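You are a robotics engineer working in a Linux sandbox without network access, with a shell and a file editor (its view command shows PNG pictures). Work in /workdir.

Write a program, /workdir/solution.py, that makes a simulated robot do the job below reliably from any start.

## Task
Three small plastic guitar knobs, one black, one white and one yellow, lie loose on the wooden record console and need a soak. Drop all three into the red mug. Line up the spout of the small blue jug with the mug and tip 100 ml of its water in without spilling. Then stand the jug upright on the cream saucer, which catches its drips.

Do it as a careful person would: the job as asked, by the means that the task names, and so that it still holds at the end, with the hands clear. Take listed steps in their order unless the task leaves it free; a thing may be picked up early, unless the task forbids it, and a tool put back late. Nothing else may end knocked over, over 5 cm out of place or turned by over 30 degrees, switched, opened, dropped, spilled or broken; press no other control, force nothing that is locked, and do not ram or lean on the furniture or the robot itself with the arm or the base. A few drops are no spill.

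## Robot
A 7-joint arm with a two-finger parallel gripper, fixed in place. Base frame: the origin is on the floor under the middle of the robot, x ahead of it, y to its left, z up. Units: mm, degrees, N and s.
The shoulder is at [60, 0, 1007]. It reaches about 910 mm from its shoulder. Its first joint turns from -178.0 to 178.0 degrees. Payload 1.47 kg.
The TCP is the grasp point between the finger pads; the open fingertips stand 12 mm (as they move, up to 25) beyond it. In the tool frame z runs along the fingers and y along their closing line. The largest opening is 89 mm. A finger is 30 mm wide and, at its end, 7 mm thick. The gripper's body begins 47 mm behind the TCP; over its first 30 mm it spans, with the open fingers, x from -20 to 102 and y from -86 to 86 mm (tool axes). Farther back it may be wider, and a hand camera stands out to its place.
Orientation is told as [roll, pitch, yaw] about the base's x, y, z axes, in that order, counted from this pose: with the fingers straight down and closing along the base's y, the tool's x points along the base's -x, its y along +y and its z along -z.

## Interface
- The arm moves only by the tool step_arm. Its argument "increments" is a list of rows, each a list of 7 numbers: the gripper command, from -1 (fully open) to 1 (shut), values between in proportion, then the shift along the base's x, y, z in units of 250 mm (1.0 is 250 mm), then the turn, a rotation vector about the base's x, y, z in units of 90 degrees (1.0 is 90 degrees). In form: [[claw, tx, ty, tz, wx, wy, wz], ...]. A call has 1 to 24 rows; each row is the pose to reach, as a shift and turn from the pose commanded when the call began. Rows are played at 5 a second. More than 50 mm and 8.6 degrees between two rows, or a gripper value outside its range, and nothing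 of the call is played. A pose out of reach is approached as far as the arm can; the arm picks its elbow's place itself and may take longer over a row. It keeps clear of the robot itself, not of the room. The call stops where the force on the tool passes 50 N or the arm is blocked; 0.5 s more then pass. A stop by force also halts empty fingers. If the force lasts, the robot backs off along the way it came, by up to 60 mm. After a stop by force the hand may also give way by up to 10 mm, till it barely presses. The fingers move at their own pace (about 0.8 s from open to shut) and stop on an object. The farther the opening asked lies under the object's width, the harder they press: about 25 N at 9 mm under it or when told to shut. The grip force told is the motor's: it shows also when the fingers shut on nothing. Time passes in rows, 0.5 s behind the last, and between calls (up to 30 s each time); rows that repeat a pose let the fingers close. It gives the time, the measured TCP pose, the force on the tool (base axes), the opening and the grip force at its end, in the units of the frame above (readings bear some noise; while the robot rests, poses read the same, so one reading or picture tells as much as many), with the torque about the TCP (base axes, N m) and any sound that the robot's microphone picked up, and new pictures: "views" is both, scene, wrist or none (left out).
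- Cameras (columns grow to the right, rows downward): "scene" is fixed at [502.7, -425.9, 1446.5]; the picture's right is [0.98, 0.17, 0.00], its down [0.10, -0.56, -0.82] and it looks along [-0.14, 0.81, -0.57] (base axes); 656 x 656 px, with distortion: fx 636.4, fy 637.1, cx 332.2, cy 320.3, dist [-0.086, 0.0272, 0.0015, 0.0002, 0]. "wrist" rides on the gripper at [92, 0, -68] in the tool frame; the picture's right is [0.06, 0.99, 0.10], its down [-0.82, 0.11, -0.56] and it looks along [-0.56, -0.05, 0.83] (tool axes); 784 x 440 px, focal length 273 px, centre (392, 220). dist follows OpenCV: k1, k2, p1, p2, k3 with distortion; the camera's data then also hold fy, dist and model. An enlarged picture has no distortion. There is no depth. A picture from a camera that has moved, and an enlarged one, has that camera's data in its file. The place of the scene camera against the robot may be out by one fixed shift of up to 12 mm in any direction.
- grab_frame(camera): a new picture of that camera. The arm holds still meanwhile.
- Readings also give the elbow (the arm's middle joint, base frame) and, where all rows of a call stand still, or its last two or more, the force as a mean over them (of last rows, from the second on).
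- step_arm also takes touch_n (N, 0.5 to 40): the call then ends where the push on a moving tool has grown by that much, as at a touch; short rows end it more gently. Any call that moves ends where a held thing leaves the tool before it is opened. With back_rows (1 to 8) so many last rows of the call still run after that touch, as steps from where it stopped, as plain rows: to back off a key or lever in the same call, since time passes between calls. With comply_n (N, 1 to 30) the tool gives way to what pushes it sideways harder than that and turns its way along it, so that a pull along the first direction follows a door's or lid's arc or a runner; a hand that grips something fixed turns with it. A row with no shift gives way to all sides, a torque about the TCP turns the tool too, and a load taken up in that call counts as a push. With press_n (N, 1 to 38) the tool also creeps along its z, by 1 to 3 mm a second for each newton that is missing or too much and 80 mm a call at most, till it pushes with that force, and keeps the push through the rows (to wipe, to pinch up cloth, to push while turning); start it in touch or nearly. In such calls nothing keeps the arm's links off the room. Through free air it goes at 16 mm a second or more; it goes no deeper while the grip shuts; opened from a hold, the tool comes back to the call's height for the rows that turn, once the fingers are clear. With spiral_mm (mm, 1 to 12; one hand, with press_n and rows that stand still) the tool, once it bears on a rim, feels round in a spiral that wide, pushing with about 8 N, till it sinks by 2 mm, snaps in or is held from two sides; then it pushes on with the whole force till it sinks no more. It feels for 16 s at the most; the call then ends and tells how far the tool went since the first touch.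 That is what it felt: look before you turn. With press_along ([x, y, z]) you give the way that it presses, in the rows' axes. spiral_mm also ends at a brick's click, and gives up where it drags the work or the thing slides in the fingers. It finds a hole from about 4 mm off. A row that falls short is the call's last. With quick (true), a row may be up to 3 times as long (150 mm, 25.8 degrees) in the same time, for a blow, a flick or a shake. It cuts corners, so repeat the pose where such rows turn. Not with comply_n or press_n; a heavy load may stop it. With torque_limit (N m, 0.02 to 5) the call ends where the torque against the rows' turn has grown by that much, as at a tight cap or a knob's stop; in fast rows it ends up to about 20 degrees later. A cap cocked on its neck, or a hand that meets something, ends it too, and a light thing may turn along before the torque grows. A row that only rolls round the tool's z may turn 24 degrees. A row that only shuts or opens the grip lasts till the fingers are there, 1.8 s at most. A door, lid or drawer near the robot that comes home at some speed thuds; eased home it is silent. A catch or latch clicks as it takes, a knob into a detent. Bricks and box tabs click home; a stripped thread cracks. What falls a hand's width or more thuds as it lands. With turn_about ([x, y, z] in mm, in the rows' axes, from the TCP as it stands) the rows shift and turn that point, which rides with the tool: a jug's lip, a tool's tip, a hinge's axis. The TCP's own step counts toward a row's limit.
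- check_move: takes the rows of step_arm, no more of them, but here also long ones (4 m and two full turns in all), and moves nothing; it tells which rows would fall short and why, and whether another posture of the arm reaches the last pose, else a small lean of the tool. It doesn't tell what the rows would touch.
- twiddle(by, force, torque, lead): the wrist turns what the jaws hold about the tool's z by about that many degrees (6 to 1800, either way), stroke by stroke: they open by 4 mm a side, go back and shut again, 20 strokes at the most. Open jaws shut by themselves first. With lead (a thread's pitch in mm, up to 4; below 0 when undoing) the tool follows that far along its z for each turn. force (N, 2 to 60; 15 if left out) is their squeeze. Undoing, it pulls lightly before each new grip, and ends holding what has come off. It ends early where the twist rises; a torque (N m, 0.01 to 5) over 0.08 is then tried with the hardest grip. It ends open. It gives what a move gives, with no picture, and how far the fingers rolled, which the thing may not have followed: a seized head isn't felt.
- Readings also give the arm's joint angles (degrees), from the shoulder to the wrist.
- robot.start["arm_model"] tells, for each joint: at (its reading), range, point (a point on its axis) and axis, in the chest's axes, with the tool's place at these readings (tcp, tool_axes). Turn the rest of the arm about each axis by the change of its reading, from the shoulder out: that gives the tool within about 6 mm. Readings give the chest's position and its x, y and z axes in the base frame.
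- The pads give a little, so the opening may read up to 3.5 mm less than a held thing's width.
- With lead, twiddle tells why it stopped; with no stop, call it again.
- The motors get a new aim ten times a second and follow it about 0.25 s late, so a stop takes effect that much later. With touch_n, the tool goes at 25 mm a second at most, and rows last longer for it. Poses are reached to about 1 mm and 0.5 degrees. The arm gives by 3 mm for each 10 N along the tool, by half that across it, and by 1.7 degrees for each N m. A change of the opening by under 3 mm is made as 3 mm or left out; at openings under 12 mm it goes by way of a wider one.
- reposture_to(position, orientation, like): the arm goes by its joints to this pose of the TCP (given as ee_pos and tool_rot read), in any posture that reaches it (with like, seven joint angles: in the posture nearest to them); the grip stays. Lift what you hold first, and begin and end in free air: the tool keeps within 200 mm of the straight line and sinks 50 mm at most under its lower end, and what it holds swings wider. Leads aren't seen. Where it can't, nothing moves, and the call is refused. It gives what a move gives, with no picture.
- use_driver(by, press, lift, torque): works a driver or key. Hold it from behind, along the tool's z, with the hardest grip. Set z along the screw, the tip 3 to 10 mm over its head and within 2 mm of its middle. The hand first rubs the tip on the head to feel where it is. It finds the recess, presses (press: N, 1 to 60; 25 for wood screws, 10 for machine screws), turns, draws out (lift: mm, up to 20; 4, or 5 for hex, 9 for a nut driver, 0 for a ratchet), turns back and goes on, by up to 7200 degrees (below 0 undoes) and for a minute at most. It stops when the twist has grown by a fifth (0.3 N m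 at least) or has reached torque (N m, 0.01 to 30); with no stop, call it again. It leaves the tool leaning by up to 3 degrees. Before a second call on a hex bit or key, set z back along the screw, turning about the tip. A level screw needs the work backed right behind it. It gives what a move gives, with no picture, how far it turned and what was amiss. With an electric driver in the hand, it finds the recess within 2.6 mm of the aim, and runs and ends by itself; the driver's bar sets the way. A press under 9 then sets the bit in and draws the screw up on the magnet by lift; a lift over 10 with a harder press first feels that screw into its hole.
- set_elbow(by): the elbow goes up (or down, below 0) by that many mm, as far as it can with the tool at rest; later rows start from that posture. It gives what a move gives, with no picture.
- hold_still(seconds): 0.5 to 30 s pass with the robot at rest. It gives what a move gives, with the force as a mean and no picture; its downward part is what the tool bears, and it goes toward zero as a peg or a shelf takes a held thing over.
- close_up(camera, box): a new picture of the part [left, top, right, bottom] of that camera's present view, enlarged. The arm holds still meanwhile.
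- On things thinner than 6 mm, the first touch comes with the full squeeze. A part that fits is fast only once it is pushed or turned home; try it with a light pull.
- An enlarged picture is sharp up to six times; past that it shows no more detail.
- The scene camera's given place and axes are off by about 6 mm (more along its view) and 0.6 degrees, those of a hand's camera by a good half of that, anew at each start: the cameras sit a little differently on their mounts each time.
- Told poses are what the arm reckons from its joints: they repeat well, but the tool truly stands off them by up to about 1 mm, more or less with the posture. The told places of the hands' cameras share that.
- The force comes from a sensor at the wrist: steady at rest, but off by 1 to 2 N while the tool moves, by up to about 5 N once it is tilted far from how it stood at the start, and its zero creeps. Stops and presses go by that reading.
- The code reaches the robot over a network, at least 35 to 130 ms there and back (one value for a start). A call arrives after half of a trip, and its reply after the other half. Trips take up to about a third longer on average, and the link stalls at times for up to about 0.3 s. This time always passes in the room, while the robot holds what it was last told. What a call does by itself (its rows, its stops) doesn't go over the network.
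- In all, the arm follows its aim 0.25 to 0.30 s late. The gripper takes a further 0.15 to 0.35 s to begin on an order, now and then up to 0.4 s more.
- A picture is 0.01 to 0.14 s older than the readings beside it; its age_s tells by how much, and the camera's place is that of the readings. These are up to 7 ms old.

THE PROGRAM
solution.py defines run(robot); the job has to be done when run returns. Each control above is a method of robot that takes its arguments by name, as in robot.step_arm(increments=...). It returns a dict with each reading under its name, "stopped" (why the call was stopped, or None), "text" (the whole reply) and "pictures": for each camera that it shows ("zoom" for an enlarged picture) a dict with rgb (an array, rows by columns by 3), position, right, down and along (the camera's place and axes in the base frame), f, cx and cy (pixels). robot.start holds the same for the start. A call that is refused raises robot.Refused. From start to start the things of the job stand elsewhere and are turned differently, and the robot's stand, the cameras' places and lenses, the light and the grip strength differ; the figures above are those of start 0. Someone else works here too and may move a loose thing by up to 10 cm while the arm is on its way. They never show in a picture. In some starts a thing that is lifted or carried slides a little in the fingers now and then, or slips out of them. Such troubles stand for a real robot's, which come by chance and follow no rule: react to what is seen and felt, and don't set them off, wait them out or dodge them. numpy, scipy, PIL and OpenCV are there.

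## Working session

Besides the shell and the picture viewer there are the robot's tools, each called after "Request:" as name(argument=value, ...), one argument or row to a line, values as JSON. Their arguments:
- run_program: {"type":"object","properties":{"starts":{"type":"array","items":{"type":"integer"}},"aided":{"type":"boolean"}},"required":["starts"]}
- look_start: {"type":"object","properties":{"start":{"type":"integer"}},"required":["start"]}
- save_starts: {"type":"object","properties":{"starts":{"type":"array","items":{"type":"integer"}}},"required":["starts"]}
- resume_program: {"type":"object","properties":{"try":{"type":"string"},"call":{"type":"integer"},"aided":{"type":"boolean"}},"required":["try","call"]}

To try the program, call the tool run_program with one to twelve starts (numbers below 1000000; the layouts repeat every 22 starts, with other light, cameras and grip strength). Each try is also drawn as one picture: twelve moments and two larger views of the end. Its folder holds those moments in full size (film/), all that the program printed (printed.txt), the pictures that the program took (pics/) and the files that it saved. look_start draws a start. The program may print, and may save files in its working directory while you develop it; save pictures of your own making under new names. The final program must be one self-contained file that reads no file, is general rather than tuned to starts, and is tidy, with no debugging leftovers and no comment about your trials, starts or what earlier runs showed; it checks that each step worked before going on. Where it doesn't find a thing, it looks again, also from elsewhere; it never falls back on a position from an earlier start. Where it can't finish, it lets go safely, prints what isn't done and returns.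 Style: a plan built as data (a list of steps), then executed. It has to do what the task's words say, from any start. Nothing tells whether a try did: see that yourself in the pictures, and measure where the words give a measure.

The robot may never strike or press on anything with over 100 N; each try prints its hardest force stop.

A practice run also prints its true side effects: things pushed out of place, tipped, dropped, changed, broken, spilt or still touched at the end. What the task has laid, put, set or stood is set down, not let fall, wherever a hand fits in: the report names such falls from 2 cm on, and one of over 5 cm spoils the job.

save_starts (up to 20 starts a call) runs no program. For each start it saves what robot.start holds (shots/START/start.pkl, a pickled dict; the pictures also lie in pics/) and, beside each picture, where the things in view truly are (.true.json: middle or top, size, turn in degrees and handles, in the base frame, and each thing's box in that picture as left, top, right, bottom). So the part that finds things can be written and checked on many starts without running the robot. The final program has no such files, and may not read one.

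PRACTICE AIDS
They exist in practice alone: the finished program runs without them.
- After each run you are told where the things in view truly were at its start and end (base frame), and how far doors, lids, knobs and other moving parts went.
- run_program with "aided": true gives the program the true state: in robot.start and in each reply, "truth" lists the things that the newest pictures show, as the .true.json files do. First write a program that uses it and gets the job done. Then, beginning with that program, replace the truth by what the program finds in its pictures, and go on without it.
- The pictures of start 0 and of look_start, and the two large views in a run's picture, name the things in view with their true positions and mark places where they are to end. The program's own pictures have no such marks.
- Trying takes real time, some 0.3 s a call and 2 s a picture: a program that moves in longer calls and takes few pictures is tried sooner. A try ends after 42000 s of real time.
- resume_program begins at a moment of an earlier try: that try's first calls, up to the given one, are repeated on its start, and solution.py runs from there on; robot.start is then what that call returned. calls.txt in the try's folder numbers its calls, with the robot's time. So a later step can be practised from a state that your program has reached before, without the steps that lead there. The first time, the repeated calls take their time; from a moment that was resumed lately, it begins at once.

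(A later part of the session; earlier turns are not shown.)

```bash
cd /workdir && cat src/00_head.py src/10_geometry.py src/20_kinematics.py src/30_room.py src/48_water.py src/55_scene.py src/60_arm.py
```

```text
"""Drops three guitar knobs into the mug, pours 100 ml from the jug over them and stands the jug on the saucer.

Lengths are in mm, angles in degrees and volumes in ml. A pose is a 4 x 4 matrix.
"""
import contextlib
import copy
import itertools
from collections import namedtuple

import cv2
import numpy as np
from scipy import ndimage
from scipy.interpolate import PchipInterpolator
from scipy.optimize import least_squares
from scipy.sparse.csgraph import dijkstra
from scipy.spatial import KDTree
from scipy.spatial.transform import Rotation


# ---------------------------------------------------------------- geometry

UP = np.array([0.0, 0.0, 1.0])
FINGERS_DOWN = np.diag([-1.0, 1.0, -1.0])


class Trouble(Exception):
    """A step can't be finished."""


def wrap(degrees):
    return (degrees + 180.0) % 360.0 - 180.0


def azimuth(vector):
    return np.degrees(np.arctan2(vector[..., 1], vector[..., 0]))


def heading(degrees):
    angle = np.radians(degrees)
    return np.stack([np.cos(angle), np.sin(angle), 0.0 * angle], -1)


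def length(vectors):
    return np.linalg.norm(vectors, axis=-1)


def pose(position=(0, 0, 0), axes=np.eye(3)):
    result = np.eye(4)
    result[:3, :3], result[:3, 3] = axes, position
    return result


def turn(x=0.0, y=0.0, z=0.0):
    return pose(axes=Rotation.from_rotvec([x, y, z], degrees=True).as_matrix())


def apply(poses, points):
    """Points (n, 3) or one point, given in the frame of each pose, in the outer frame."""
    points = np.asarray(points, float)
    moved = np.atleast_2d(points) @ np.swapaxes(poses[..., :3, :3], -1, -2) + poses[..., None, :3, 3]
    return moved[..., 0, :] if points.ndim == 1 else moved


def distance(first, second):
    return length(first[..., :3, 3] - second[..., :3, 3])


def raised(poses, mm):
    return pose(mm * UP) @ poses


def angle_between(first, second):
    trace = (first[..., :3, :3] * second[..., :3, :3]).sum((-1, -2))
    return np.degrees(np.arccos(np.clip((trace - 1) / 2, -1, 1)))


def tilt_of(frame):
    return np.degrees(np.arccos(np.clip(frame[2, 2], -1, 1)))


def hand_turn(camera_side, pitch=0.0, roll=0.0):
    """Fingers down with the camera toward an azimuth; a pitch over 0 leans the hand that way."""
    return turn(z=camera_side - 180) @ pose(axes=FINGERS_DOWN) @ turn(x=roll, y=-pitch)


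def blend(first, second, count):
    """Poses at even steps from just after the first to the second."""
    share = np.arange(1, count + 1)[:, None] / count
    twist = Rotation.from_matrix(second[:3, :3] @ first[:3, :3].T).as_rotvec()
    result = np.tile(np.eye(4), (count, 1, 1))
    result[:, :3, :3] = Rotation.from_rotvec(share * twist).as_matrix() @ first[:3, :3]
    result[:, :3, 3] = first[:3, 3] + share * (second[:3, 3] - first[:3, 3])
    return result


def densify(poses, mm, degrees):
    """The way from the first pose through the others, in steps no larger than given."""
    legs = []
    for first, second in zip(poses[:-1], poses[1:]):
        steps = max(distance(first, second) / mm, angle_between(first, second) / degrees)
        legs.append(blend(first, second, max(1, int(np.ceil(steps - 1e-3)))))
    return np.concatenate(legs)


def circle(radius, height, count=72):
    return radius * heading(np.arange(count) * 360.0 / count) + height * UP


# ---------------------------------------------------------------- the arm's model

# Balls that cover the forearm: how far each lies back from the wrist and along the wrist's axis, and its radius.
FOREARM = np.array([(0, 8, 56), (0, -46, 55), (60, -56, 51), (115, -40, 52), (165, -8, 56), (220, 0, 64)], float)
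ARM_RADII = np.append(FOREARM[:, 2], [90, 110])


class Kinematics:
    """Forward and inverse kinematics, for many postures at once."""

    def __init__(self, start):
        model = start["arm_model"]
        chest = pose(start["chest position"], np.transpose(start["chest axes"]))
        self.zero = np.array(model["at"])
        self.low, self.high = np.transpose(model["range"])
        self.points = apply(chest, model["point"])
        axes = np.array(model["axis"]) @ chest[:3, :3].T
        self.axes = axes / length(axes)[:, None]
        self.skews = np.array([np.cross(np.eye(3), axis) for axis in self.axes])
        tool = chest @ pose(model["tcp"], np.transpose(model["tool_axes"]))
        self.tool = pose(tool[:3, 3], Rotation.from_matrix(tool[:3, :3]).as_matrix())
        self.shoulder = self.points[0]

    def forward(self, joints):
        """The tool's poses, and a point and the axis of each joint."""
        angles = np.radians(joints - self.zero)[..., None, None]
        spins = np.eye(3) + np.sin(angles) * self.skews + (1 - np.cos(angles)) * (self.skews @ self.skews)
        links = np.diff(np.vstack([self.points, self.tool[:3, 3]]), axis=0)
        points, axes = np.empty((2,) + joints.shape + (3,))
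        spin, point = np.eye(3), self.shoulder
        for i in range(7):
            points[..., i, :], axes[..., i, :] = point, spin @ self.axes[i]
            spin = spin @ spins[..., i, :, :]
            point = point + spin @ links[i]
        tools = np.tile(np.eye(4), joints.shape[:-1] + (1, 1))
        tools[..., :3, :3], tools[..., :3, 3] = spin @ self.tool[:3, :3], point
        return tools, points, axes

    def solve(self, joints, goals, rounds):
        """Reaches each goal with the least joint motion, as the arm itself does."""
        for step in range(rounds + 1):
            tools, points, axes = self.forward(joints)
            shift = (goals[..., :3, 3] - tools[:, :3, 3]) / 400
            twist = Rotation.from_matrix(goals[..., :3, :3] @ tools[:, :3, :3].swapaxes(1, 2)).as_rotvec()
            error = np.hstack([shift, twist])
            if step == rounds:
                return joints, length(error) < 0.005
            rates = np.concatenate([np.cross(axes, tools[:, None, :3, 3] - points) / 400, axes], 2)
            damping = (1e-4 + 0.05 * length(error) ** 2)[:, None, None] * np.eye(6)
            change = rates @ np.linalg.solve(rates.swapaxes(1, 2) @ rates + damping, error[..., None])
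            joints = np.clip(joints + np.clip(np.degrees(change[..., 0]), -25, 25), self.low, self.high)

    def postures(self, goals, swivels=(0, -35, 35, -70, 70)):
        """Elbow-up postures that reach the goals, and the index of the goal of each."""
        index = np.repeat(np.arange(len(goals)), len(swivels))
        swivel = np.tile(swivels, len(goals))
        goals = goals[index]
        facing = azimuth(apply(goals, (0, 0, -200)) - self.shoulder)
        joints = np.tile([0.0, 5.0, 0.0, 110.0, 0.0, 65.0, 0.0], (len(goals), 1))
        joints[:, 0], joints[:, 2] = facing - swivel, swivel
        joints[:, 6] = np.clip(wrap(facing - azimuth(goals[:, :3, 1]) - 90), -150, 150)
        joints, reached = self.solve(joints, goals, 16)
        return joints[reached], index[reached]

    def trace(self, joints, paths):
        """The postures along each path (paths, steps, 4, 4), and which paths stay in reach."""
        joints = np.broadcast_to(joints, (len(paths), 7))
        history, fine = [], np.ones(len(paths), bool)
        for step in range(paths.shape[1]):
            joints, reached = self.solve(joints, paths[:, step], 3)
            history.append(joints)
            fine &= reached
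        return np.stack(history, 1), fine

    def slack(self, joints):
        """Degrees left to the nearest joint limit, stretched or folded elbow, or straight wrist."""
        to_limit = np.minimum(joints - self.low, self.high - joints).min(-1)
        return np.minimum.reduce([to_limit, joints[..., 3] - 36, 170 - joints[..., 3], joints[..., 5] - 4])

    def arm_balls(self, joints):
        """The middles of balls, with ARM_RADII, that cover the arm from the wrist to the elbow."""
        _, points, axes = self.forward(joints)
        elbow, wrist = points[..., [3], :], points[..., [5], :]
        forearm = wrist - FOREARM[:, [0]] * axes[..., [4], :] + FOREARM[:, [1]] * axes[..., [5], :]
        return np.concatenate([forearm, (forearm[..., [-1], :] + elbow) / 2, elbow], -2)


# ---------------------------------------------------------------- clearance

# The fixed furniture as boxes (low corner, high corner) in the console's frame. Its origin lies on the
# console's top under the mixer's first fader; x points to the wall and y to the record washer.
FURNITURE = np.array([
    [(-37, -335, 0), (275, 35, 57)],          # mixer
    [(-14, -320, 0), (255, 14, 78)],          # its knobs and faders
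    [(-60, -900, 0), (340, -345, 170)],       # turntable
    [(-45, 458, 0), (338, 835, 131)],         # record washer
    [(-10, 505, 0), (338, 835, 175)],         # its platter
    [(102, 464, 0), (318, 497, 187)],         # its suction arm
    [(-75, 620, 0), (338, 1400, 230)],        # its switches and bottle, and the tape recorder
    [(472, -2000, -800), (900, 2000, 2000)],  # wall
    [(280, -2000, 498), (900, 2000, 900)],    # shelf and what stands on it
], float)
FREE_TOP = np.array([(-72.0, 35.0), (472.0, 458.0)])
ROBOT_POSTS = [(60, 0, 1100, 95), (-110, 170, 2000, 30)]  # column and mast: top (base frame) and radius

FAR = 5000.0
MAX_OPENING = 88.8
MUG_RADIUS, MUG_HEIGHT = 39.0, 95.0
SAUCER_RADIUS, SAUCER_HEIGHT = 74.8, 20.0
KNOB_RADIUS, KNOB_HEIGHT = 12.5, 14.0

# Upright cylinders (x, radius, height) round each thing in its own frame. The frame's origin is the middle of
# the foot; x points to the jug's spout and to the mug's handle.
BULK = {"mug": [(0, MUG_RADIUS, MUG_HEIGHT), (48, 11, 88), (66, 12, 86)],
        "jug": [(0, 38, 100), (-46, 10, 94), (-66, 12, 90)],
        "saucer": [(0, SAUCER_RADIUS, SAUCER_HEIGHT)],
        "knob": [(0, KNOB_RADIUS, 5), (0, 8.5, KNOB_HEIGHT)]}

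# Balls (x, y, z, radius): the hand's body and the wrist in the tool frame, and the jug in its own.
HAND_BALLS = [(0, -28, -66, 24), (0, 0, -66, 24), (0, 28, -66, 24), (0, -22, -98, 32), (0, 22, -98, 32),
              (0, -14, -132, 38), (0, 14, -132, 38), (0, -8, -165, 45), (0, 0, -205, 42), (0, 0, -250, 47),
              (-47, 0, -89, 20), (-47, 0, -109, 20), (52, 0, -113, 13), (74, 0, -100, 13)]
JUG_BALLS = np.array([(0, 0, 38, 38), (0, 0, 60, 34), (0, 0, 80, 32), (30, 0, 93, 8), (18, 0, 13, 14),
                      (-18, 0, 13, 14), (0, 18, 13, 14), (0, -18, 13, 14), (-55, 0, 42, 15)], float)


def fingertip_reach(opening):
    """How far the fingertips stand beyond the TCP: they swing forward as they close."""
    return np.sqrt(55.0 ** 2 - (opening / 2 - 8.9) ** 2) - 30.0


def hand_balls(opening, mount):
    tip, inner = fingertip_reach(opening), opening / 2
    finger = [(x, inner + 3.5, tip - 4, 4.5) for x in (-11, 0, 11)]
    finger += [(x, inner + 7, tip - back, 9) for x in (-7, 7) for back in (17, 32)]
    finger += [(0, inner + 9, -20, 13), (0, inner + 23, -37, 14), (0, 44 + 0.37 * opening, -40 - 0.28 * opening, 12)]
    camera = [(*apply(mount, (0, 0, -20)), 23)]
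    return np.vstack([finger, np.multiply(finger, (1, -1, 1, 1)), HAND_BALLS, camera])


def moved_balls(frame, balls):
    return np.column_stack([apply(frame, balls[:, :3]), balls[:, 3]])


class Room:
    """Tells how far the hand and the arm stay from the furniture, the loose things and the robot's posts."""

    def __init__(self, kinematics, console, things):
        self.kinematics, self.console = kinematics, console
        self.into_console = np.linalg.inv(console)
        self.traps = [(frame[:2, 3], BULK[kind][0][1]) for kind, frame in things if kind in ("jug", "saucer")]
        self.cylinders = [(*apply(self.into_console @ frame, (x, 0, height)), radius)
                          for kind, frame in things for x, radius, height in BULK[kind]]
        self.cylinders += [(*apply(self.into_console, top), radius) for *top, radius in ROBOT_POSTS]

    def gap(self, centres, radii, top_counts=True):
        local = (centres @ self.into_console[:3, :3].T + self.into_console[:3, 3]).astype(np.float32)
        x, y, z = (np.ascontiguousarray(local[..., i]) for i in range(3))
        squares = np.where(top_counts, np.maximum(z, 0) ** 2, np.float32(1e8))
        for low, high in FURNITURE.tolist():
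            squares = np.minimum(squares, sum((v - np.clip(v, a, b)) ** 2 for v, a, b in zip((x, y, z), low, high)))
        for cx, cy, top, radius in np.array(self.cylinders).tolist():
            aside = np.maximum(np.sqrt((x - cx) ** 2 + (y - cy) ** 2) - radius, 0)
            squares = np.minimum(squares, aside ** 2 + np.maximum(z - top, 0) ** 2)
        return (np.sqrt(squares) - radii).min(-1)

    def hand_gap(self, tools, balls):
        """The fingers' ends and what they hold may come down to the console's top."""
        return self.gap(apply(tools, balls[:, :3]), balls[:, 3], balls[:, 2] < -18)

    def arm_gap(self, joints):
        return self.gap(self.kinematics.arm_balls(joints), ARM_RADII)

    def depths(self, eye, rays):
        """How far each ray goes till it meets the furniture or a thing."""
        eye, rays = apply(self.into_console, eye), rays @ self.console[:3, :3] + 1e-9
        spans = []
        for box in FURNITURE:
            first, second = (box[:, None, None] - eye) / rays
            spans.append((np.minimum(first, second).max(-1), np.maximum(first, second).min(-1)))
        flat = length(rays[..., :2]) ** 2
        for *top, radius in self.cylinders:
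            offset = top - eye
            middle = rays[..., :2] @ offset[:2] / flat
            half = np.sqrt(np.maximum(middle ** 2 - (length(offset[:2]) ** 2 - radius ** 2) / flat, 0))
            ends = np.sort([offset[2] / rays[..., 2], -eye[2] / rays[..., 2]], axis=0)
            spans.append((np.maximum(middle - half, ends[0]), np.minimum(middle + half, ends[1])))
        return np.min([np.where((0 < near) & (near < far), near, FAR) for near, far in spans], axis=0)

    def loss_risk(self, points):
        """How likely a small thing that fell from these points would end in the jug, the saucer or off the top."""
        local = apply(self.into_console, points)[..., :2]
        risk = ramp(np.minimum(local - FREE_TOP[0], FREE_TOP[1] - local).min(-1), 60, 0)
        return risk + sum(ramp(length(points[..., :2] - middle) - radius, 35, 5) for middle, radius in self.traps)


# ---------------------------------------------------------------- the water in the jug

JUG_INSIDE = resample([(21, 6), (25.5, 13), (29.6, 23), (33.3, 36), (33.3, 43), (30.6, 55), (29, 62), (26.7, 76),
                       (26.3, 88), (27.7, 100)], 500)
JUG_VOLUMES = np.interp(JUG_INSIDE[:, 1], [8, 23, 27, 35, 45, 51.2, 57.1, 70, 100],
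                        [0, 25, 37, 65, 103, 129.5, 148.5, 186, 260])
# What the jug keeps at a tilt, once the flow has ended.
KEPT_VOLUMES = [4, 19, 26, 34, 59, 102, 154, 187]
KEPT_TILTS = [92, 84, 80.5, 77.7, 70.3, 61.7, 50, 40]


def tilt_that_keeps(volume):
    return np.interp(volume, KEPT_VOLUMES, KEPT_TILTS)


def water_seen(view, jug):
    """The volume in an upright jug, from the level at which the grey water meets the blue wall, or None."""
    rings = np.array([circle(radius, height, 120) for radius, height in JUG_INSIDE])
    eye = apply(np.linalg.inv(jug), view.eye)
    shown = np.ones(rings.shape[:2], bool)
    for radius, height in JUG_INSIDE[-1:-140:-45]:
        passing = rings + (height - rings[..., 2:]) / (eye[2] - rings[..., 2:]) * (eye - rings)
        shown &= (length(passing[..., :2]) < radius - 1) & (rings[..., 2] < height)
    placed = apply(jug, rings)
    shown &= view.shows(placed, view.project(placed))
    inner, outer = (view.read("water", view.project(apply(jug, rings * (k, k, 1)))) for k in (0.988, 1.012))
    score = ((inner - outer) * shown).sum(1) / (shown.sum(1) + 10)
    return JUG_VOLUMES[score.argmax()] if score.max() > 0.15 else None


# ---------------------------------------------------------------- keeping track of the things

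DISHES, KNOBS = tuple(SHAPES), tuple(KNOB_LOOKS)
SEARCHED_TOP = grid(np.arange(-66, 466, 6), np.arange(-60, 560, 6), 0)


def kind_of(name):
    return name.split()[-1]


class Scene:
    """Knows where the console and the things on its top are."""

    def __init__(self, kinematics, console):
        self.kinematics, self.console = kinematics, console
        self.frames, self.in_sight, self.taken = {}, set(), set()

    def room(self, *without):
        things = [(kind_of(name), frame) for name, frame in self.frames.items() if name not in without]
        return Room(self.kinematics, self.console, things)

    def places_for(self, name, room, spare=-3.0):
        """The places on the console's top where there is room for a thing."""
        places = apply(self.console, SEARCHED_TOP)
        return places[room.gap(places[:, None], BULK[kind_of(name)][0][1], top_counts=False) > spare]

    def update(self, views, names=DISHES + KNOBS, doubted=(), eager=False):
        """Finds the things anew. One that isn't found keeps its frame, unless it is doubted and its place is empty."""
        self.in_sight = set()
        for name in [name for name in names if name not in self.taken]:
            clear = [view.behind(self.room(name)) for view in views]
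            places = self.places_for(name, self.room(*(set(self.frames) - self.in_sight)))
            last = self.frames.pop(name, None)
            frame, seen = (locate_knob(name, clear, places, last, eager) if name in KNOBS
                           else locate_dish(name, clear, places, last))
            if frame is None and name not in doubted:
                frame = last
            if frame is not None:
                self.frames[name] = frame
            if seen:
                self.in_sight.add(name)

    def take(self, name):
        self.taken.add(name)
        return self.frames.pop(name)

    def agrees_with(self, frames):
        """Whether every thing that is known now stands where the frames have it."""
        return all(name in frames and distance(frames[name], frame) < 8 and angle_between(frames[name], frame) < 8
                   for name, frame in self.frames.items())

    def calibrate(self, views):
        """Finds the cameras' errors and the console's height: those with which all views agree on the dishes."""
        self.update([view for view in views if view.camera.name == "wrist"], DISHES)
        pairs = [(name, view.behind(self.room(name))) for name in DISHES if name in self.frames for view in views]
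        self.adjust([(name, edges) for name, view in pairs for edges in
                     locate_dish(name, [view], self.frames[name][:3, 3] + square(36, 4), self.frames[name])[1]])
        for reach in (4, 2.5):
            self.adjust([(name, Edges(SHAPES[name], self.frames[name], view, reach)) for name, view in pairs])
        self.console = settle_console(self.console, views)[0]

    def adjust(self, sightings):
        """Moves the cameras, the things and the top till they fit the sightings: pairs of a name and edges."""
        cameras = list({edges.view.camera.name: edges.view.camera for _, edges in sightings}.values())
        to_usual = USUAL_TABLE_HEIGHT - self.console[2, 3]

        def frames_for(values):
            moves = values[1:].reshape(-1, 6)
            for camera, move in zip(cameras, moves):
                camera.error = move
            return {name: raised(frame @ small_move(move), to_usual + values[0])
                    for (name, frame), move in zip(self.frames.items(), moves[len(cameras):])}

        def misfit(values):
            frames = frames_for(values)
            return np.concatenate([edges.misfit(frames[name]) for name, edges in sightings])

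        if sightings:
            doubts = [[10.0]] + [camera.doubt for camera in cameras] + [(20, 20, 0, 0, 0, 20)] * len(self.frames)
            values = solve(misfit, np.concatenate(doubts))
            self.frames, self.console = frames_for(values), raised(self.console, to_usual + values[0])


# ---------------------------------------------------------------- moving the arm

NO_BALLS = np.empty((0, 4))
CAMERA_DOUBTS = {"scene": (8, 8, 10, 0.6, 0.6, 0.6), "wrist": (2.5, 2.5, 4.5, 0.3, 0.3, 0.3)}


class Arm:
    """Moves the robot, keeps its last readings and takes its pictures."""

    def __init__(self, robot):
        self.robot, self.kinematics = robot, Kinematics(robot.start)
        self.cameras = {name: Camera(name, doubt) for name, doubt in CAMERA_DOUBTS.items()}
        self.note(robot.start)
        self.opening, self.load = self.width, NO_BALLS
        pictures = robot.start["pictures"]
        self.mount = np.linalg.inv(self.tool) @ camera_frame(pictures["wrist"])
        self.first_views = {name: self.view(name, pictures[name]) for name in self.cameras}

    def note(self, reply):
        axes = Rotation.from_euler("xyz", reply["tool_rot"], degrees=True).as_matrix() @ FINGERS_DOWN
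        self.tool = self.aim = pose(reply["ee_pos"], axes)
        self.joints, self.width = np.array(reply["joint angles"]), reply["width"]
        return reply

    def balls(self):
        """The hand and what it holds, in the tool frame."""
        return np.vstack([hand_balls(self.width, self.mount), self.load])

    def view(self, name, data):
        balls = moved_balls(self.tool, self.balls()) + (0, 0, 0, 3)
        links = np.column_stack([self.kinematics.arm_balls(self.joints), ARM_RADII])
        return View(data, self.cameras[name], np.vstack([balls, links]))

    def picture(self, name):
        return self.view(name, self.robot.grab_frame(camera=name)["pictures"][name])

    def close_up(self, name, points):
        """An enlarged picture of the part of a camera's view that holds the points."""
        whole = self.first_views[name]
        if name == "wrist":
            points = apply(whole.told @ np.linalg.inv(self.tool @ self.mount), points)
        pixels = np.clip(whole.project(points), 4, whole.size - 4)
        box = np.concatenate([pixels.min(0) - 4, pixels.max(0) + 4]).astype(int).tolist()
        return self.view(name, self.robot.close_up(camera=name, box=box)["pictures"]["zoom"])

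    def play(self, rows, **options):
        """Goes through the poses, five a second. Tells why it ended early, or None."""
        for part in np.array_split(rows, -(-len(rows) // 24)):
            claw = np.full(len(part), np.clip(1 - 2 * self.opening / MAX_OPENING, -1, 1))
            shifts = (part[:, :3, 3] - self.aim[:3, 3]) / 250
            twists = Rotation.from_matrix(part[:, :3, :3] @ self.aim[:3, :3].T).as_rotvec(degrees=True) / 90
            increments = np.column_stack([claw, shifts, twists]).tolist()
            stopped = self.note(self.robot.step_arm(increments=increments, **options))["stopped"]
            if stopped:
                return stopped
            if distance(self.tool, part[-1]) > 6 or angle_between(self.tool, part[-1]) > 3:
                raise Trouble("the arm fell short of its aim")
            self.aim = blend(part[-1], self.tool, 2)[0]
        return None

    def move(self, *poses, mm=14.0, degrees=5.0):
        """Goes in straight lines through the poses, by so much in each row at most."""
        stopped = self.play(densify([self.aim, *poses], mm, degrees))
        if stopped:
            raise Trouble(f"the arm stopped: {stopped}")

    def feel(self, *poses, newtons=3.0, mm=4.0):
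        """Goes slowly through the poses, and tells whether a touch ended the move."""
        return self.play(densify([self.aim, *poses], mm, 2.0), touch_n=newtons) is not None

    def grip(self, opening):
        self.opening = opening
        self.play(np.array([self.aim, self.aim]))

    def rest(self, seconds):
        self.note(self.robot.hold_still(seconds=seconds))

    def swing(self, joints):
        """Goes by the joints to a posture."""
        tool = self.kinematics.forward(joints)[0]
        angles = Rotation.from_matrix(tool[:3, :3] @ FINGERS_DOWN).as_euler("xyz", degrees=True)
        reply = self.robot.reposture_to(position=tool[:3, 3].tolist(), orientation=angles.tolist(),
                                        like=joints.tolist())
        if self.note(reply)["stopped"]:
            raise Trouble(f"the arm stopped: {reply['stopped']}")
```

```bash
cd /workdir && cat src/40_views.py src/45_shapes.py src/50_things.py; cat tail_giveup.py; cat dev.py | head -60; ls; ls runs | tail
```

```text
# ---------------------------------------------------------------- pictures

def ramp(values, zero, one):
    return np.clip((values - zero) / (one - zero), 0, 1)


# How much each pixel looks like a material, from the logarithms of red, green and blue.
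LOOKS = {
    "blue": lambda r, g, b: ramp(b - r, -0.05, 0.3),
    "bluish": lambda r, g, b: ramp(b - r, -0.5, 0.5),
    "red": lambda r, g, b: ramp(r - g, 1.0, 1.5),
    "reddish": lambda r, g, b: ramp(1.3 * r - g, 1.95, 2.45),
    "wood": lambda r, g, b: ramp(r - g, 0.24, 0.44) * ramp(r - g, 1.4, 1.1) * ramp(g, 4.6, 4.2),
    "black": lambda r, g, b: 0.6 * g - 1.5 * r,
    "grey": lambda r, g, b: 0.8 * (g + b) - 1.3 * r,
    "casing": lambda r, g, b: ramp(r - g, 0.42, 0.2) * ramp(g, 4.5, 4.1) * ramp(b - r, 0.35, 0.2),
    "white": lambda r, g, b: ramp(g, 4.0, 4.8) * ramp(b - g, -0.95, -0.7) * ramp(b - r, 0.2, 0.05),
    "yellow": lambda r, g, b: ramp(g - b, 0.7, 1.2) * ramp(r - g, 0.8, 0.6) * ramp(g, 3.5, 4.0),
    "pale": lambda r, g, b: 0.7 * b,
    "golden": lambda r, g, b: 1.3 * g - b,
    "water": lambda r, g, b: r - b + 0.2 * g,
}
UNSEEN = -100.0
DEPTH_CELL = 4  # pixels


class Camera:
    """Holds how a camera truly stands against its told place: a shift and a turn in its own axes."""

    def __init__(self, name, doubt):
        self.name, self.doubt, self.error = name, doubt, np.zeros(6)


def small_move(values):
    return pose(values[:3]) @ turn(*values[3:])


def camera_frame(data):
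    axes = np.stack([data["right"], data["down"], data["along"]], 1)
    return pose(data["position"], Rotation.from_matrix(axes).as_matrix())


class View:
    """One picture with its camera's data. The robot's own parts, given as balls, hide what is behind them."""

    def __init__(self, data, camera, balls):
        self.camera, self.told = camera, camera_frame(data)
        self.focal = np.array([data["f"], data.get("fy", data["f"])])
        self.middle = np.array([data["cx"], data["cy"]]) - 0.5
        self.distortion = data.get("dist")
        self.rgb = cv2.GaussianBlur(np.asarray(data["rgb"], np.float32), (0, 0), 0.8)
        self.size = np.array(self.rgb.shape[1::-1])
        self.maps = {}
        pixels = np.stack(np.meshgrid(*(np.arange(DEPTH_CELL / 2, n, DEPTH_CELL) for n in self.size)), -1)
        rays = np.dstack([(pixels - self.middle) / self.focal, np.ones(pixels.shape[:2])]) @ self.frame[:3, :3].T
        self.rays = rays / length(rays)[..., None]
        along = self.rays @ (balls[:, :3] - self.eye).T
        inside = balls[:, 3] ** 2 + along ** 2 - length(balls[:, :3] - self.eye) ** 2
        near = along - np.sqrt(np.abs(inside))
        self.depths = np.where((inside > 0) & (near > 0), near, FAR).min(-1)

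    @property
    def frame(self):
        return self.told @ small_move(self.camera.error)

    @property
    def eye(self):
        return self.frame[:3, 3]

    def behind(self, room):
        """This view, with the room hiding what is behind it too."""
        view = copy.copy(self)
        view.depths = np.minimum(self.depths, room.depths(self.eye, self.rays))
        return view

    def shows(self, points, pixels):
        cells = np.clip(pixels[..., ::-1] // DEPTH_CELL, 0, np.subtract(self.depths.shape, 1)).astype(int)
        inside = ((pixels > 2) & (pixels < self.size - 3)).all(-1)
        return inside & (length(points - self.eye) < self.depths[cells[..., 0], cells[..., 1]])

    def project(self, points):
        frame = self.frame
        local = (points - frame[:3, 3]) @ frame[:3, :3]
        x, y = (local[..., i] / np.maximum(local[..., 2], 1.0) for i in (0, 1))
        if self.distortion is not None:
            k1, k2, p1, p2, k3 = self.distortion
            x, y = np.clip(x, -2, 2), np.clip(y, -2, 2)
            r = np.minimum(x * x + y * y, 1.2)
            radial = 1 + r * (k1 + r * (k2 + r * k3))
            x, y = (x * radial + 2 * p1 * x * y + p2 * (r + 2 * x * x),
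                    y * radial + 2 * p2 * x * y + p1 * (r + 2 * y * y))
        return np.stack([x, y], -1) * self.focal + self.middle

    def scale(self, points):
        """Pixels for each mm at these points."""
        return self.focal[0] / np.maximum((points - self.eye) @ self.frame[:3, 2], 1.0)

    def read(self, look, pixels):
        """A look at these pixels; 0 outside the picture."""
        if look not in self.maps:
            self.maps[look] = np.float32(LOOKS[look](*np.moveaxis(np.log(self.rgb + 4), 2, 0)))
        return ndimage.map_coordinates(self.maps[look], [pixels[..., 1], pixels[..., 0]], order=1)

    def sample(self, look, points):
        """A look at these points in the room; UNSEEN at those that the view doesn't show."""
        pixels = self.project(points)
        return np.where(self.shows(points, pixels), self.read(look, pixels), UNSEEN)

    def colours(self, pixels):
        return cv2.remap(self.rgb, np.float32(pixels), None, cv2.INTER_CUBIC, borderMode=cv2.BORDER_REPLICATE)


# Points that should have a look (or lack it, with a weight under 0), and a test of which ones count from an eye.
Patch = namedtuple("Patch", "look weight points counts", defaults=[None])


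def match(patches, frames, views):
    """How well the views show the patches at each of the frames. What no view shows scores 0."""
    score = np.zeros(len(frames))
    for patch in patches:
        points = apply(frames, patch.points)
        total, seen = np.zeros((2,) + points.shape[:2])
        for view in views:
            values = view.sample(patch.look, points)
            shown = values > UNSEEN
            if patch.counts:
                shown &= patch.counts(patch.points, apply(np.linalg.inv(frames), [view.eye]) - patch.points)
            total += shown * (values - 0.5)
            seen += shown
        score += patch.weight * 2 * (total / (seen + 0.3)).mean(1)
    return score


def grid(*spans):
    return np.array(list(itertools.product(*(np.atleast_1d(span) for span in spans))), float)


def frames_at(points, yaws=(0.0,)):
    frames = np.tile([turn(z=yaw) for yaw in yaws], (len(points), 1, 1))
    frames[:, :3, 3] = np.repeat(points, len(yaws), axis=0)
    return frames


def best_match(patches, frames, views):
    score = match(patches, frames, views)
    return frames[score.argmax()], score.max()


# ---------------------------------------------------------------- finding the console

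USUAL_TABLE_HEIGHT = 760.0
MIXER_ROWS = -52.0 * np.arange(5)
CONSOLE_AREAS = [
    Patch("wood", 1.5, grid(np.linspace(-45, 440, 7), np.linspace(75, 420, 5), 0)),
    Patch("casing", 1.0, grid([-15, 60, 120, 215, 262], [25, -25, -130, -235], 55)),
    Patch("casing", 0.7, grid([-15, 70, 180, 300], [480, 520, 680], 130)),
    Patch("wood", 0.5, grid([330, 430], [20, -60, -250], 0)),
]
CONSOLE_DETAILS = [
    Patch("red", 0.5, grid(240, MIXER_ROWS, 67)),
    Patch("blue", 0.5, grid(196, MIXER_ROWS, 67)),
    Patch("white", 0.3, grid([0, 152], MIXER_ROWS, 67)),
    Patch("casing", 0.7, grid(np.linspace(-20, 260, 8), 28, [3, 55])),
    Patch("casing", 0.5, grid(np.linspace(-25, 300, 8), 463, [10, 130])),
    Patch("wood", 1.2, grid(np.linspace(-20, 260, 8), [36, 450], 0)),
]
CONSOLE_FOUND = 1.6


def settle_console(console, views):
    """Moves the console's frame in ever finer steps to where it fits the views best."""
    pivot, score = pose((170, 0, 0)), 0.0
    for step in (12, 7, 4, 2):
        span = step * np.arange(-3, 4)
        trials = console @ pivot @ frames_at(grid(span, span, 0), span / 5) @ np.linalg.inv(pivot)
        console, score = best_match(CONSOLE_AREAS + CONSOLE_DETAILS, trials, views)
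    return console, score


def find_console(views, shoulder):
    """The console's frame, tried for every way that the robot could stand before it, and its score."""
    stands = grid(np.arange(-560, -220, 35), np.arange(-200, 700, 35), -USUAL_TABLE_HEIGHT)
    frames = pose(shoulder * (1, 1, 0)) @ np.linalg.inv(frames_at(stands, np.arange(0, 360, 6)))
    best = np.argsort(-match(CONSOLE_AREAS, frames, views))[:10]
    return max((settle_console(frame, views) for frame in frames[best]), key=lambda found: found[1])


# ---------------------------------------------------------------- fitting outlines

def resample(line, count):
    line = np.array(line, float)
    run = np.concatenate([[0], np.cumsum(length(np.diff(line, axis=0)))])
    return PchipInterpolator(run, line)(np.linspace(0, run[-1], count))


def lathe(profile, rings):
    """Rings of points on a round body with a profile of (radius, height)."""
    return np.array([circle(radius, height, 120) for radius, height in resample(profile, rings)])


def strap(line, width, thickness):
    """Rings of points on a handle along a line of (x, z)."""
    middles = np.insert(resample(line, 70), 1, 0.0, axis=1)
    along = np.gradient(middles, axis=0)
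    outward = np.cross(along / length(along)[:, None], (0, 1, 0))
    section = circle(0.5, 0, 20)
    return middles[:, None] + thickness * section[:, :1] * outward[:, None] + width * section * (0, 1, 0)


def with_spout(body):
    pull = np.exp(-(azimuth(body) / 19.6) ** 2) * ramp(body[..., 2], 62, 100) ** 2
    return body + pull[..., None] * (8.6 * heading(azimuth(body)) - 0.4 * UP)


JUG_PROFILE = [(26.5, 0), (30.6, 10), (34.4, 21), (37.3, 35), (35.8, 48), (32.6, 62), (29.8, 76), (29.3, 88),
               (30.7, 96), (30.9, 98.7), (29.6, 100)]
JUG_HANDLE = [(-29.8, 81.3), (-45.2, 87.3), (-54.6, 85.7), (-63.6, 80.5), (-69.8, 71.1), (-71.1, 62.3),
              (-66.9, 51.1), (-58.4, 39.5), (-49.4, 31.4), (-35.3, 24.9)]
MUG_PROFILE = [(34.7, 0), (38, 4), (MUG_RADIUS, 50), (MUG_RADIUS, 94), (38.6, MUG_HEIGHT)]
MUG_HANDLE = [(37.5, 76), (50, 81.5), (61.5, 77), (69, 66), (71.3, 52), (65.5, 38.5), (57, 27.5), (47.5, 20), (37, 19)]
SAUCER_PROFILE = [(35, 0), (55, 6), (73.8, 16.5), (SAUCER_RADIUS, 18.5), (73.8, SAUCER_HEIGHT)]

Shape = namedtuple("Shape", "looks parts")
SHAPES = {
    "mug": Shape(["red", "white"], [lathe(MUG_PROFILE, 70), strap(MUG_HANDLE, 14.3, 9)]),
    "jug": Shape(["bluish"], [with_spout(lathe(JUG_PROFILE, 100)), strap(JUG_HANDLE, 12.9, 8.7)]),
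    "saucer": Shape(["white"], [lathe(SAUCER_PROFILE, 40)]),
}


def outline(parts, frame, view):
    """Points of the parts that lie on their outline in a view, and the outward way in the picture at each."""
    rings = [view.project(apply(frame, part)) for part in parts]
    flat = np.vstack([part.reshape(-1, 2) for part in rings])
    corner, zoom = flat.min(0), 280 / np.ptp(flat, axis=0).max()
    canvas = np.zeros((300, 300), np.uint8)
    for part in rings:
        drawn = np.rint((part - corner) * zoom + 10).astype(np.int32)
        for pair in np.concatenate([drawn[:-1], drawn[1:]], 1):
            cv2.fillConvexPoly(canvas, cv2.convexHull(pair), 1)
    spots = np.vstack(cv2.findContours(canvas, cv2.RETR_LIST, cv2.CHAIN_APPROX_NONE)[0])[::7, 0]
    slopes = np.stack(np.gradient(cv2.GaussianBlur(np.float32(canvas), (0, 0), 3))[::-1], -1)[spots[:, 1], spots[:, 0]]
    normals = -slopes / (length(slopes)[:, None] + 1e-9)
    nearest = KDTree((flat - corner) * zoom + 10).query(spots, 10)[1]
    outermost = (flat[nearest] * normals[:, None]).sum(-1).argmax(1)
    return np.vstack([part.reshape(-1, 3) for part in parts])[nearest[np.arange(len(spots)), outermost]], normals


class Edges:
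    """Where a view shows the outline of a shape, within a reach of where a frame puts it."""

    def __init__(self, shape, frame, view, reach):
        points, normals = outline(shape.parts, frame, view)
        placed = apply(frame, points)
        pixels, scale = view.project(placed), view.scale(placed)
        share = np.linspace(-1, 1, 41)
        span = np.maximum(reach * scale, 2.0)[:, None, None]
        lines = pixels[:, None] + share[:, None] * span * normals[:, None]
        near, far = ((span / 20 + extra) * normals[:, None] for extra in (0.5, 2.0 + 0.3 * scale.mean()))
        inner, outer = (np.max([view.read(look, lines + side) for look in shape.looks], 0) for side in (-far, far))
        contrast = inner - outer
        strength = length(view.colours(lines + near) - view.colours(lines - near)) * contrast * (1 - 0.4 * share ** 2)
        best = np.arange(len(points)), strength.argmax(1)
        shown = view.shows(placed, pixels) & view.shows(placed, lines[best] + far[:, 0])
        found = shown & (contrast[best] > 0.25) & (np.abs(share[best[1]]) < 1)
        self.view, self.share = view, found.mean()
        self.points, self.normals, self.pixels = points[found], normals[found], lines[best][found]
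        self.doubt = 0.6 + 0.3 * scale[found]

    def misfit(self, frame):
        return ((self.view.project(apply(frame, self.points)) - self.pixels) * self.normals).sum(1) / self.doubt


def solve(misfit, doubt):
    """The values, each expected within its doubt of zero, that leave the least misfit. Outliers count little."""
    def residuals(values):
        return np.concatenate([0.5 * np.arcsinh(misfit(values * doubt)), values])

    return least_squares(residuals, np.zeros(len(doubt)), method="lm", ftol=1e-4, xtol=1e-4).x * doubt


def fit_outline(shape, frame, views, reaches, doubt=(15, 15, 0, 0, 0, 15), pivot=np.eye(4)):
    """Moves a frame about a pivot till the shape's outline fits the views. Gives it and the last edges."""
    first, back = frame @ pivot, np.linalg.inv(pivot)
    for reach in reaches:
        edges = [Edges(shape, frame, view, reach) for view in views]
        move = solve(lambda values: np.concatenate([each.misfit(first @ small_move(values) @ back) for each in edges]),
                     np.array(doubt, float))
        frame = first @ small_move(move) @ back
    return frame, edges


# ---------------------------------------------------------------- finding the mug, the jug and the saucer

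def facing(points, sights):
    return (sights * heading(azimuth(points))).sum(-1) / length(sights)


def outer_wall(points, sights):
    return facing(points, sights) > 0.15


def inner_wall(points, sights):
    return facing(points, sights) < -0.08


def beside_body(points, sights):
    passing = [points + (height - points[:, 2:]) / sights[..., 2:] * sights for height in range(0, 101, 20)]
    return length(np.array(passing)[..., :2]).min(0) > MUG_RADIUS + 2


def rings(*sizes, count=16):
    return np.vstack([circle(radius, height, count) for radius, height in sizes])


PATCHES = {
    "mug": [Patch("red", 4.0, rings((37, 14), (37, 80)), outer_wall), Patch("white", 1.1, rings((33, 89)), inner_wall)],
    "jug": [Patch("blue", 3.2, rings((33, 26), (28, 85)), outer_wall), Patch("blue", 1.6, rings((26, 93)), inner_wall)],
    "saucer": [Patch("white", 2.0, rings((66, 15), (35, 7))), Patch("white", -1.0, rings((87, 12)))],
}
HANDLES = {name: [Patch(look, 1.0, np.insert(resample(line, 24), 1, 0.0, axis=1), beside_body)]
           for name, look, line in (("mug", "reddish", MUG_HANDLE), ("jug", "blue", JUG_HANDLE))}
# Scores: what a thing needs to count as found, what its last place gets in advance, and under what it is gone.
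DISH_FOUND, KNOB_FOUND, HEAD_START, GONE = 0.7, 1.05, 0.5, -0.3


def fit_dish(name, frame, views):
    """A dish's exact frame from a rough one, and its edges in the views that show it."""
    shape = SHAPES[name]
    frame, edges = fit_outline(shape._replace(parts=shape.parts[:1]), frame, views, (12, 5), (8, 8, 0, 0, 0, 0))
    if name in HANDLES:
        turned = frame @ frames_at([(0, 0, 0)], np.arange(0, 360, 3))
        scores = match(HANDLES[name], turned, views)
        frame = turned[scores.argmax() if scores.max() > scores[0] + 0.15 else 0]
        frame, edges = fit_outline(shape, frame, views, (5, 2.5), (5, 5, 0, 0, 0, 5 if scores.max() > 0 else 0))
    return frame, [each for each in edges if each.share > 0.3]


def locate_dish(name, views, places, last):
    """A dish's frame, or None, and its edges. It keeps its last frame if the views don't speak against it."""
    frames = frames_at(places, [0.0 if last is None else azimuth(last[:3, 0])])
    frame, score = best_match(PATCHES[name], frames, views)
    stayed = -np.inf if last is None else match(PATCHES[name], last[None], views)[0]
    if stayed > GONE and (score < max(DISH_FOUND, stayed + HEAD_START) or distance(frame, last) < 12):
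        frame = last
    elif score < DISH_FOUND:
        return None, []
    frame, edges = fit_dish(name, frame, views)
    return frame if edges else last if stayed > GONE else None, edges


# ---------------------------------------------------------------- finding the knobs

KNOB_LOOKS = {"black knob": ["black", "grey"], "white knob": ["white", "pale"], "yellow knob": ["yellow", "golden"]}
KNOB_FACE, KNOB_SURROUND = rings((4, 12), (9.5, 3), count=8), rings((22, 5), count=12)


def square(half, step):
    span = np.arange(-half, half + step / 2, step)
    return grid(span, span, 0)


def pooled(verdicts):
    """The mean of the views' scores, each given with where it counts. Few views leave it nearer to 0."""
    scores, counts = np.swapaxes(verdicts, 0, 1)
    return (scores * counts).sum(0) / (counts.sum(0) + 0.3)


def spottiness(name, places, view):
    """How much a spot of the knob's colour stands out at each place, and where the view can tell."""
    look, around = KNOB_LOOKS[name][0], places[:, None] + KNOB_SURROUND
    face, pixels = np.sort(view.sample(look, places[:, None] + KNOB_FACE)), view.project(around)
    score = np.tanh(np.maximum(1.6 * (face[:, -7] - np.sort(view.read(look, pixels))[:, -3]) - 0.3, -0.4))
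    return score, (face[:, 3] > UNSEEN) & ((score > 0) | (view.shows(around, pixels).sum(1) > 9))


def rim_contrast(name, places, view, margin):
    """The contrast all round the outline of a knob at each place, and whether the view shows its two sides."""
    outward, sights = circle(1, 0, 16), places - view.eye
    cap = ((KNOB_HEIGHT - 1) * sights / np.abs(sights[:, 2:]) * (1, 1, 0))[:, None] + 8 * outward
    rim = places[:, None] + UP + np.where((cap * outward).sum(-1)[..., None] > KNOB_RADIUS, cap, KNOB_RADIUS * outward)
    inner, outer = view.project(rim - margin * outward), view.project(rim + margin * outward)
    contrast = np.max([view.read(look, inner) - view.read(look, outer) for look in KNOB_LOOKS[name]], 0)
    return contrast, view.shows(rim + 8 * UP, inner), view.shows(rim + 8 * UP, outer)


def roundness(name, places, view):
    """How well a knob's whole outline shows at each place, and where the view can tell."""
    contrast, inside, outside = rim_contrast(name, places, view, 2.5)
    score = np.maximum(4 * (np.tanh(np.maximum(contrast - 0.1, 0) / 0.35) * inside).mean(1) - 1.3, -1)
    return score, (score > 0) | ((inside & outside).mean(1) > 0.9)


def locate_knob(name, views, places, last, eager):
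    """A knob's frame, or None, and whether it was seen. It keeps its last frame if the views don't speak against it."""
    spots = [] if last is None else [last[:3, 3]]
    scores = pooled([spottiness(name, places, view) for view in views])
    while len(spots) < 7 and scores.max() > 0:
        spots.append(places[scores.argmax()])
        scores[length(places - spots[-1]) < 16] = 0
    if not spots:
        return None, False
    trials = np.vstack([spot + square(10.5, 1.5) for spot in spots])
    scores = pooled([roundness(name, trials, view) for view in views])
    scores += HEAD_START * (eager if last is None else length(trials - spots[0]) < 8)
    if scores.max() < KNOB_FOUND:
        hidden = last is not None and pooled([roundness(name, last[None, :3, 3], view) for view in views])[0] > GONE
        return last if hidden else None, False
    best = trials[[scores.argmax()]]
    trials = best + square(6, 0.75)
    sharpness = sum(max(roundness(name, best, view)[0][0], 0) * np.tanh(2 * rim_contrast(name, trials, view, 1.5)[0])
                    for view in views)
    return pose(trials[sharpness.mean(1).argmax()]), True


def run(robot):
    job=Job(robot); A=job.attempt; arm=job.arm
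    print([A(PLAN[i]) for i in (0,4,5,6,7)])
    job.take_jug(SAFE_TILT); room=job.scene.room(); P=job.scene.places_for('jug',job.scene.room(*KNOBS),15); P=P[room.loss_risk(P)<.3]
    for p in P[(-length(P-job.scene.frames['mug'][:3,3]).clip(0,190)+.3*abs(length(P[:,:2])-520)).argsort()][::30]:
        f=pose(p); O=pours(room,f,job.grip,arm.balls(),108)
        if O and carries(room,O,arm.balls(),arm.tool,arm.joints): break
    o=job.carry(room,O); arm.move(*o.path[:3]); job.tip(f,POUR_STYLES[o.index],108,2); arm.rest(8)
from dev_common import *
import sys,time,mont
for f in sorted(glob.glob('/workdir/src/*.py')): exec(compile(open(f).read(),f,'exec'))
np.set_printoptions(precision=1,suppress=True,linewidth=200)
F=frames()
def told_tool(st): return pose(st['ee_pos'],Rotation.from_euler('xyz',st['tool_rot'],degrees=True).as_matrix()@FINGERS_DOWN)
def truthposes(s):
    st,th=load(s if os.path.exists(f'/workdir/shots/{s}') else s%22); o,h=F[s%22]; con=pose(o)@turn(z=h); T={}; kn=[]
    for t in th:
        c=np.array(t['centre']); c[2]=o[2]
        if t['name']=='mug': T['mug']=pose(c-18*heading(t['yaw']))@turn(z=t['yaw'])
        if t['name']=='milk jug': T['jug']=pose(c-18.5*heading(t['yaw']))@turn(z=t['yaw']+180)
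        if t['name']=='saucer': T['saucer']=pose(c)
        if t['name']=='guitar knob': kn.append(c)
    c=st['pictures']['wrist']
    mount=np.linalg.inv(told_tool(st))@pose(c['position'],np.stack([c['right'],c['down'],c['along']],1))
    return st,con,T,kn,mount
def err(a,b):
    d=np.linalg.inv(b)@a; return np.r_[d[:3,3],azimuth(d[:3,0])]
cons.pkl
dev.py
dev_boxes.py
dev_col.py
dev_common.py
dev_con.py
dev_feas.py
dev_feas2.py
dev_hand.py
dev_layout.py
dev_log.py
dev_margin.py
dev_moved.py
dev_moves.py
dev_null.py
dev_plan.py
dev_plan2.py
dev_run.py
dev_shape.py
dev_survey.py
dev_tight.py
dev_vis.py
ed.py
exp1.py
exp2.py
exp2h.py
exp3.py
exp4.py
frames.pkl
lib0.py
mktruth.py
mont.py
pics
runs
shots
solution.py
src
src_old1
start0
surveys.pkl
t.py
t10.py
t11.py
t12.py
t2.py
t3.py
t4.py
t5.py
t6.py
t7.py
t8.py
t9.py
tail_dev.py
tail_fumble.py
tail_giveup.py
tail_log.py
tail_state.py
tail_truth.py
v
033_start238
033_start239
034_start238
034_start239
034_start3
035_start239
035_start3
036_start224
036_start239
036_start3
```

```bash
cd /workdir && cat src/*.py > solution.py && python -c "import solution" && awk 'length>120' solution.py | wc -l && wc solution.py
```

```text
0
 1544  8881 74000 solution.py
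```

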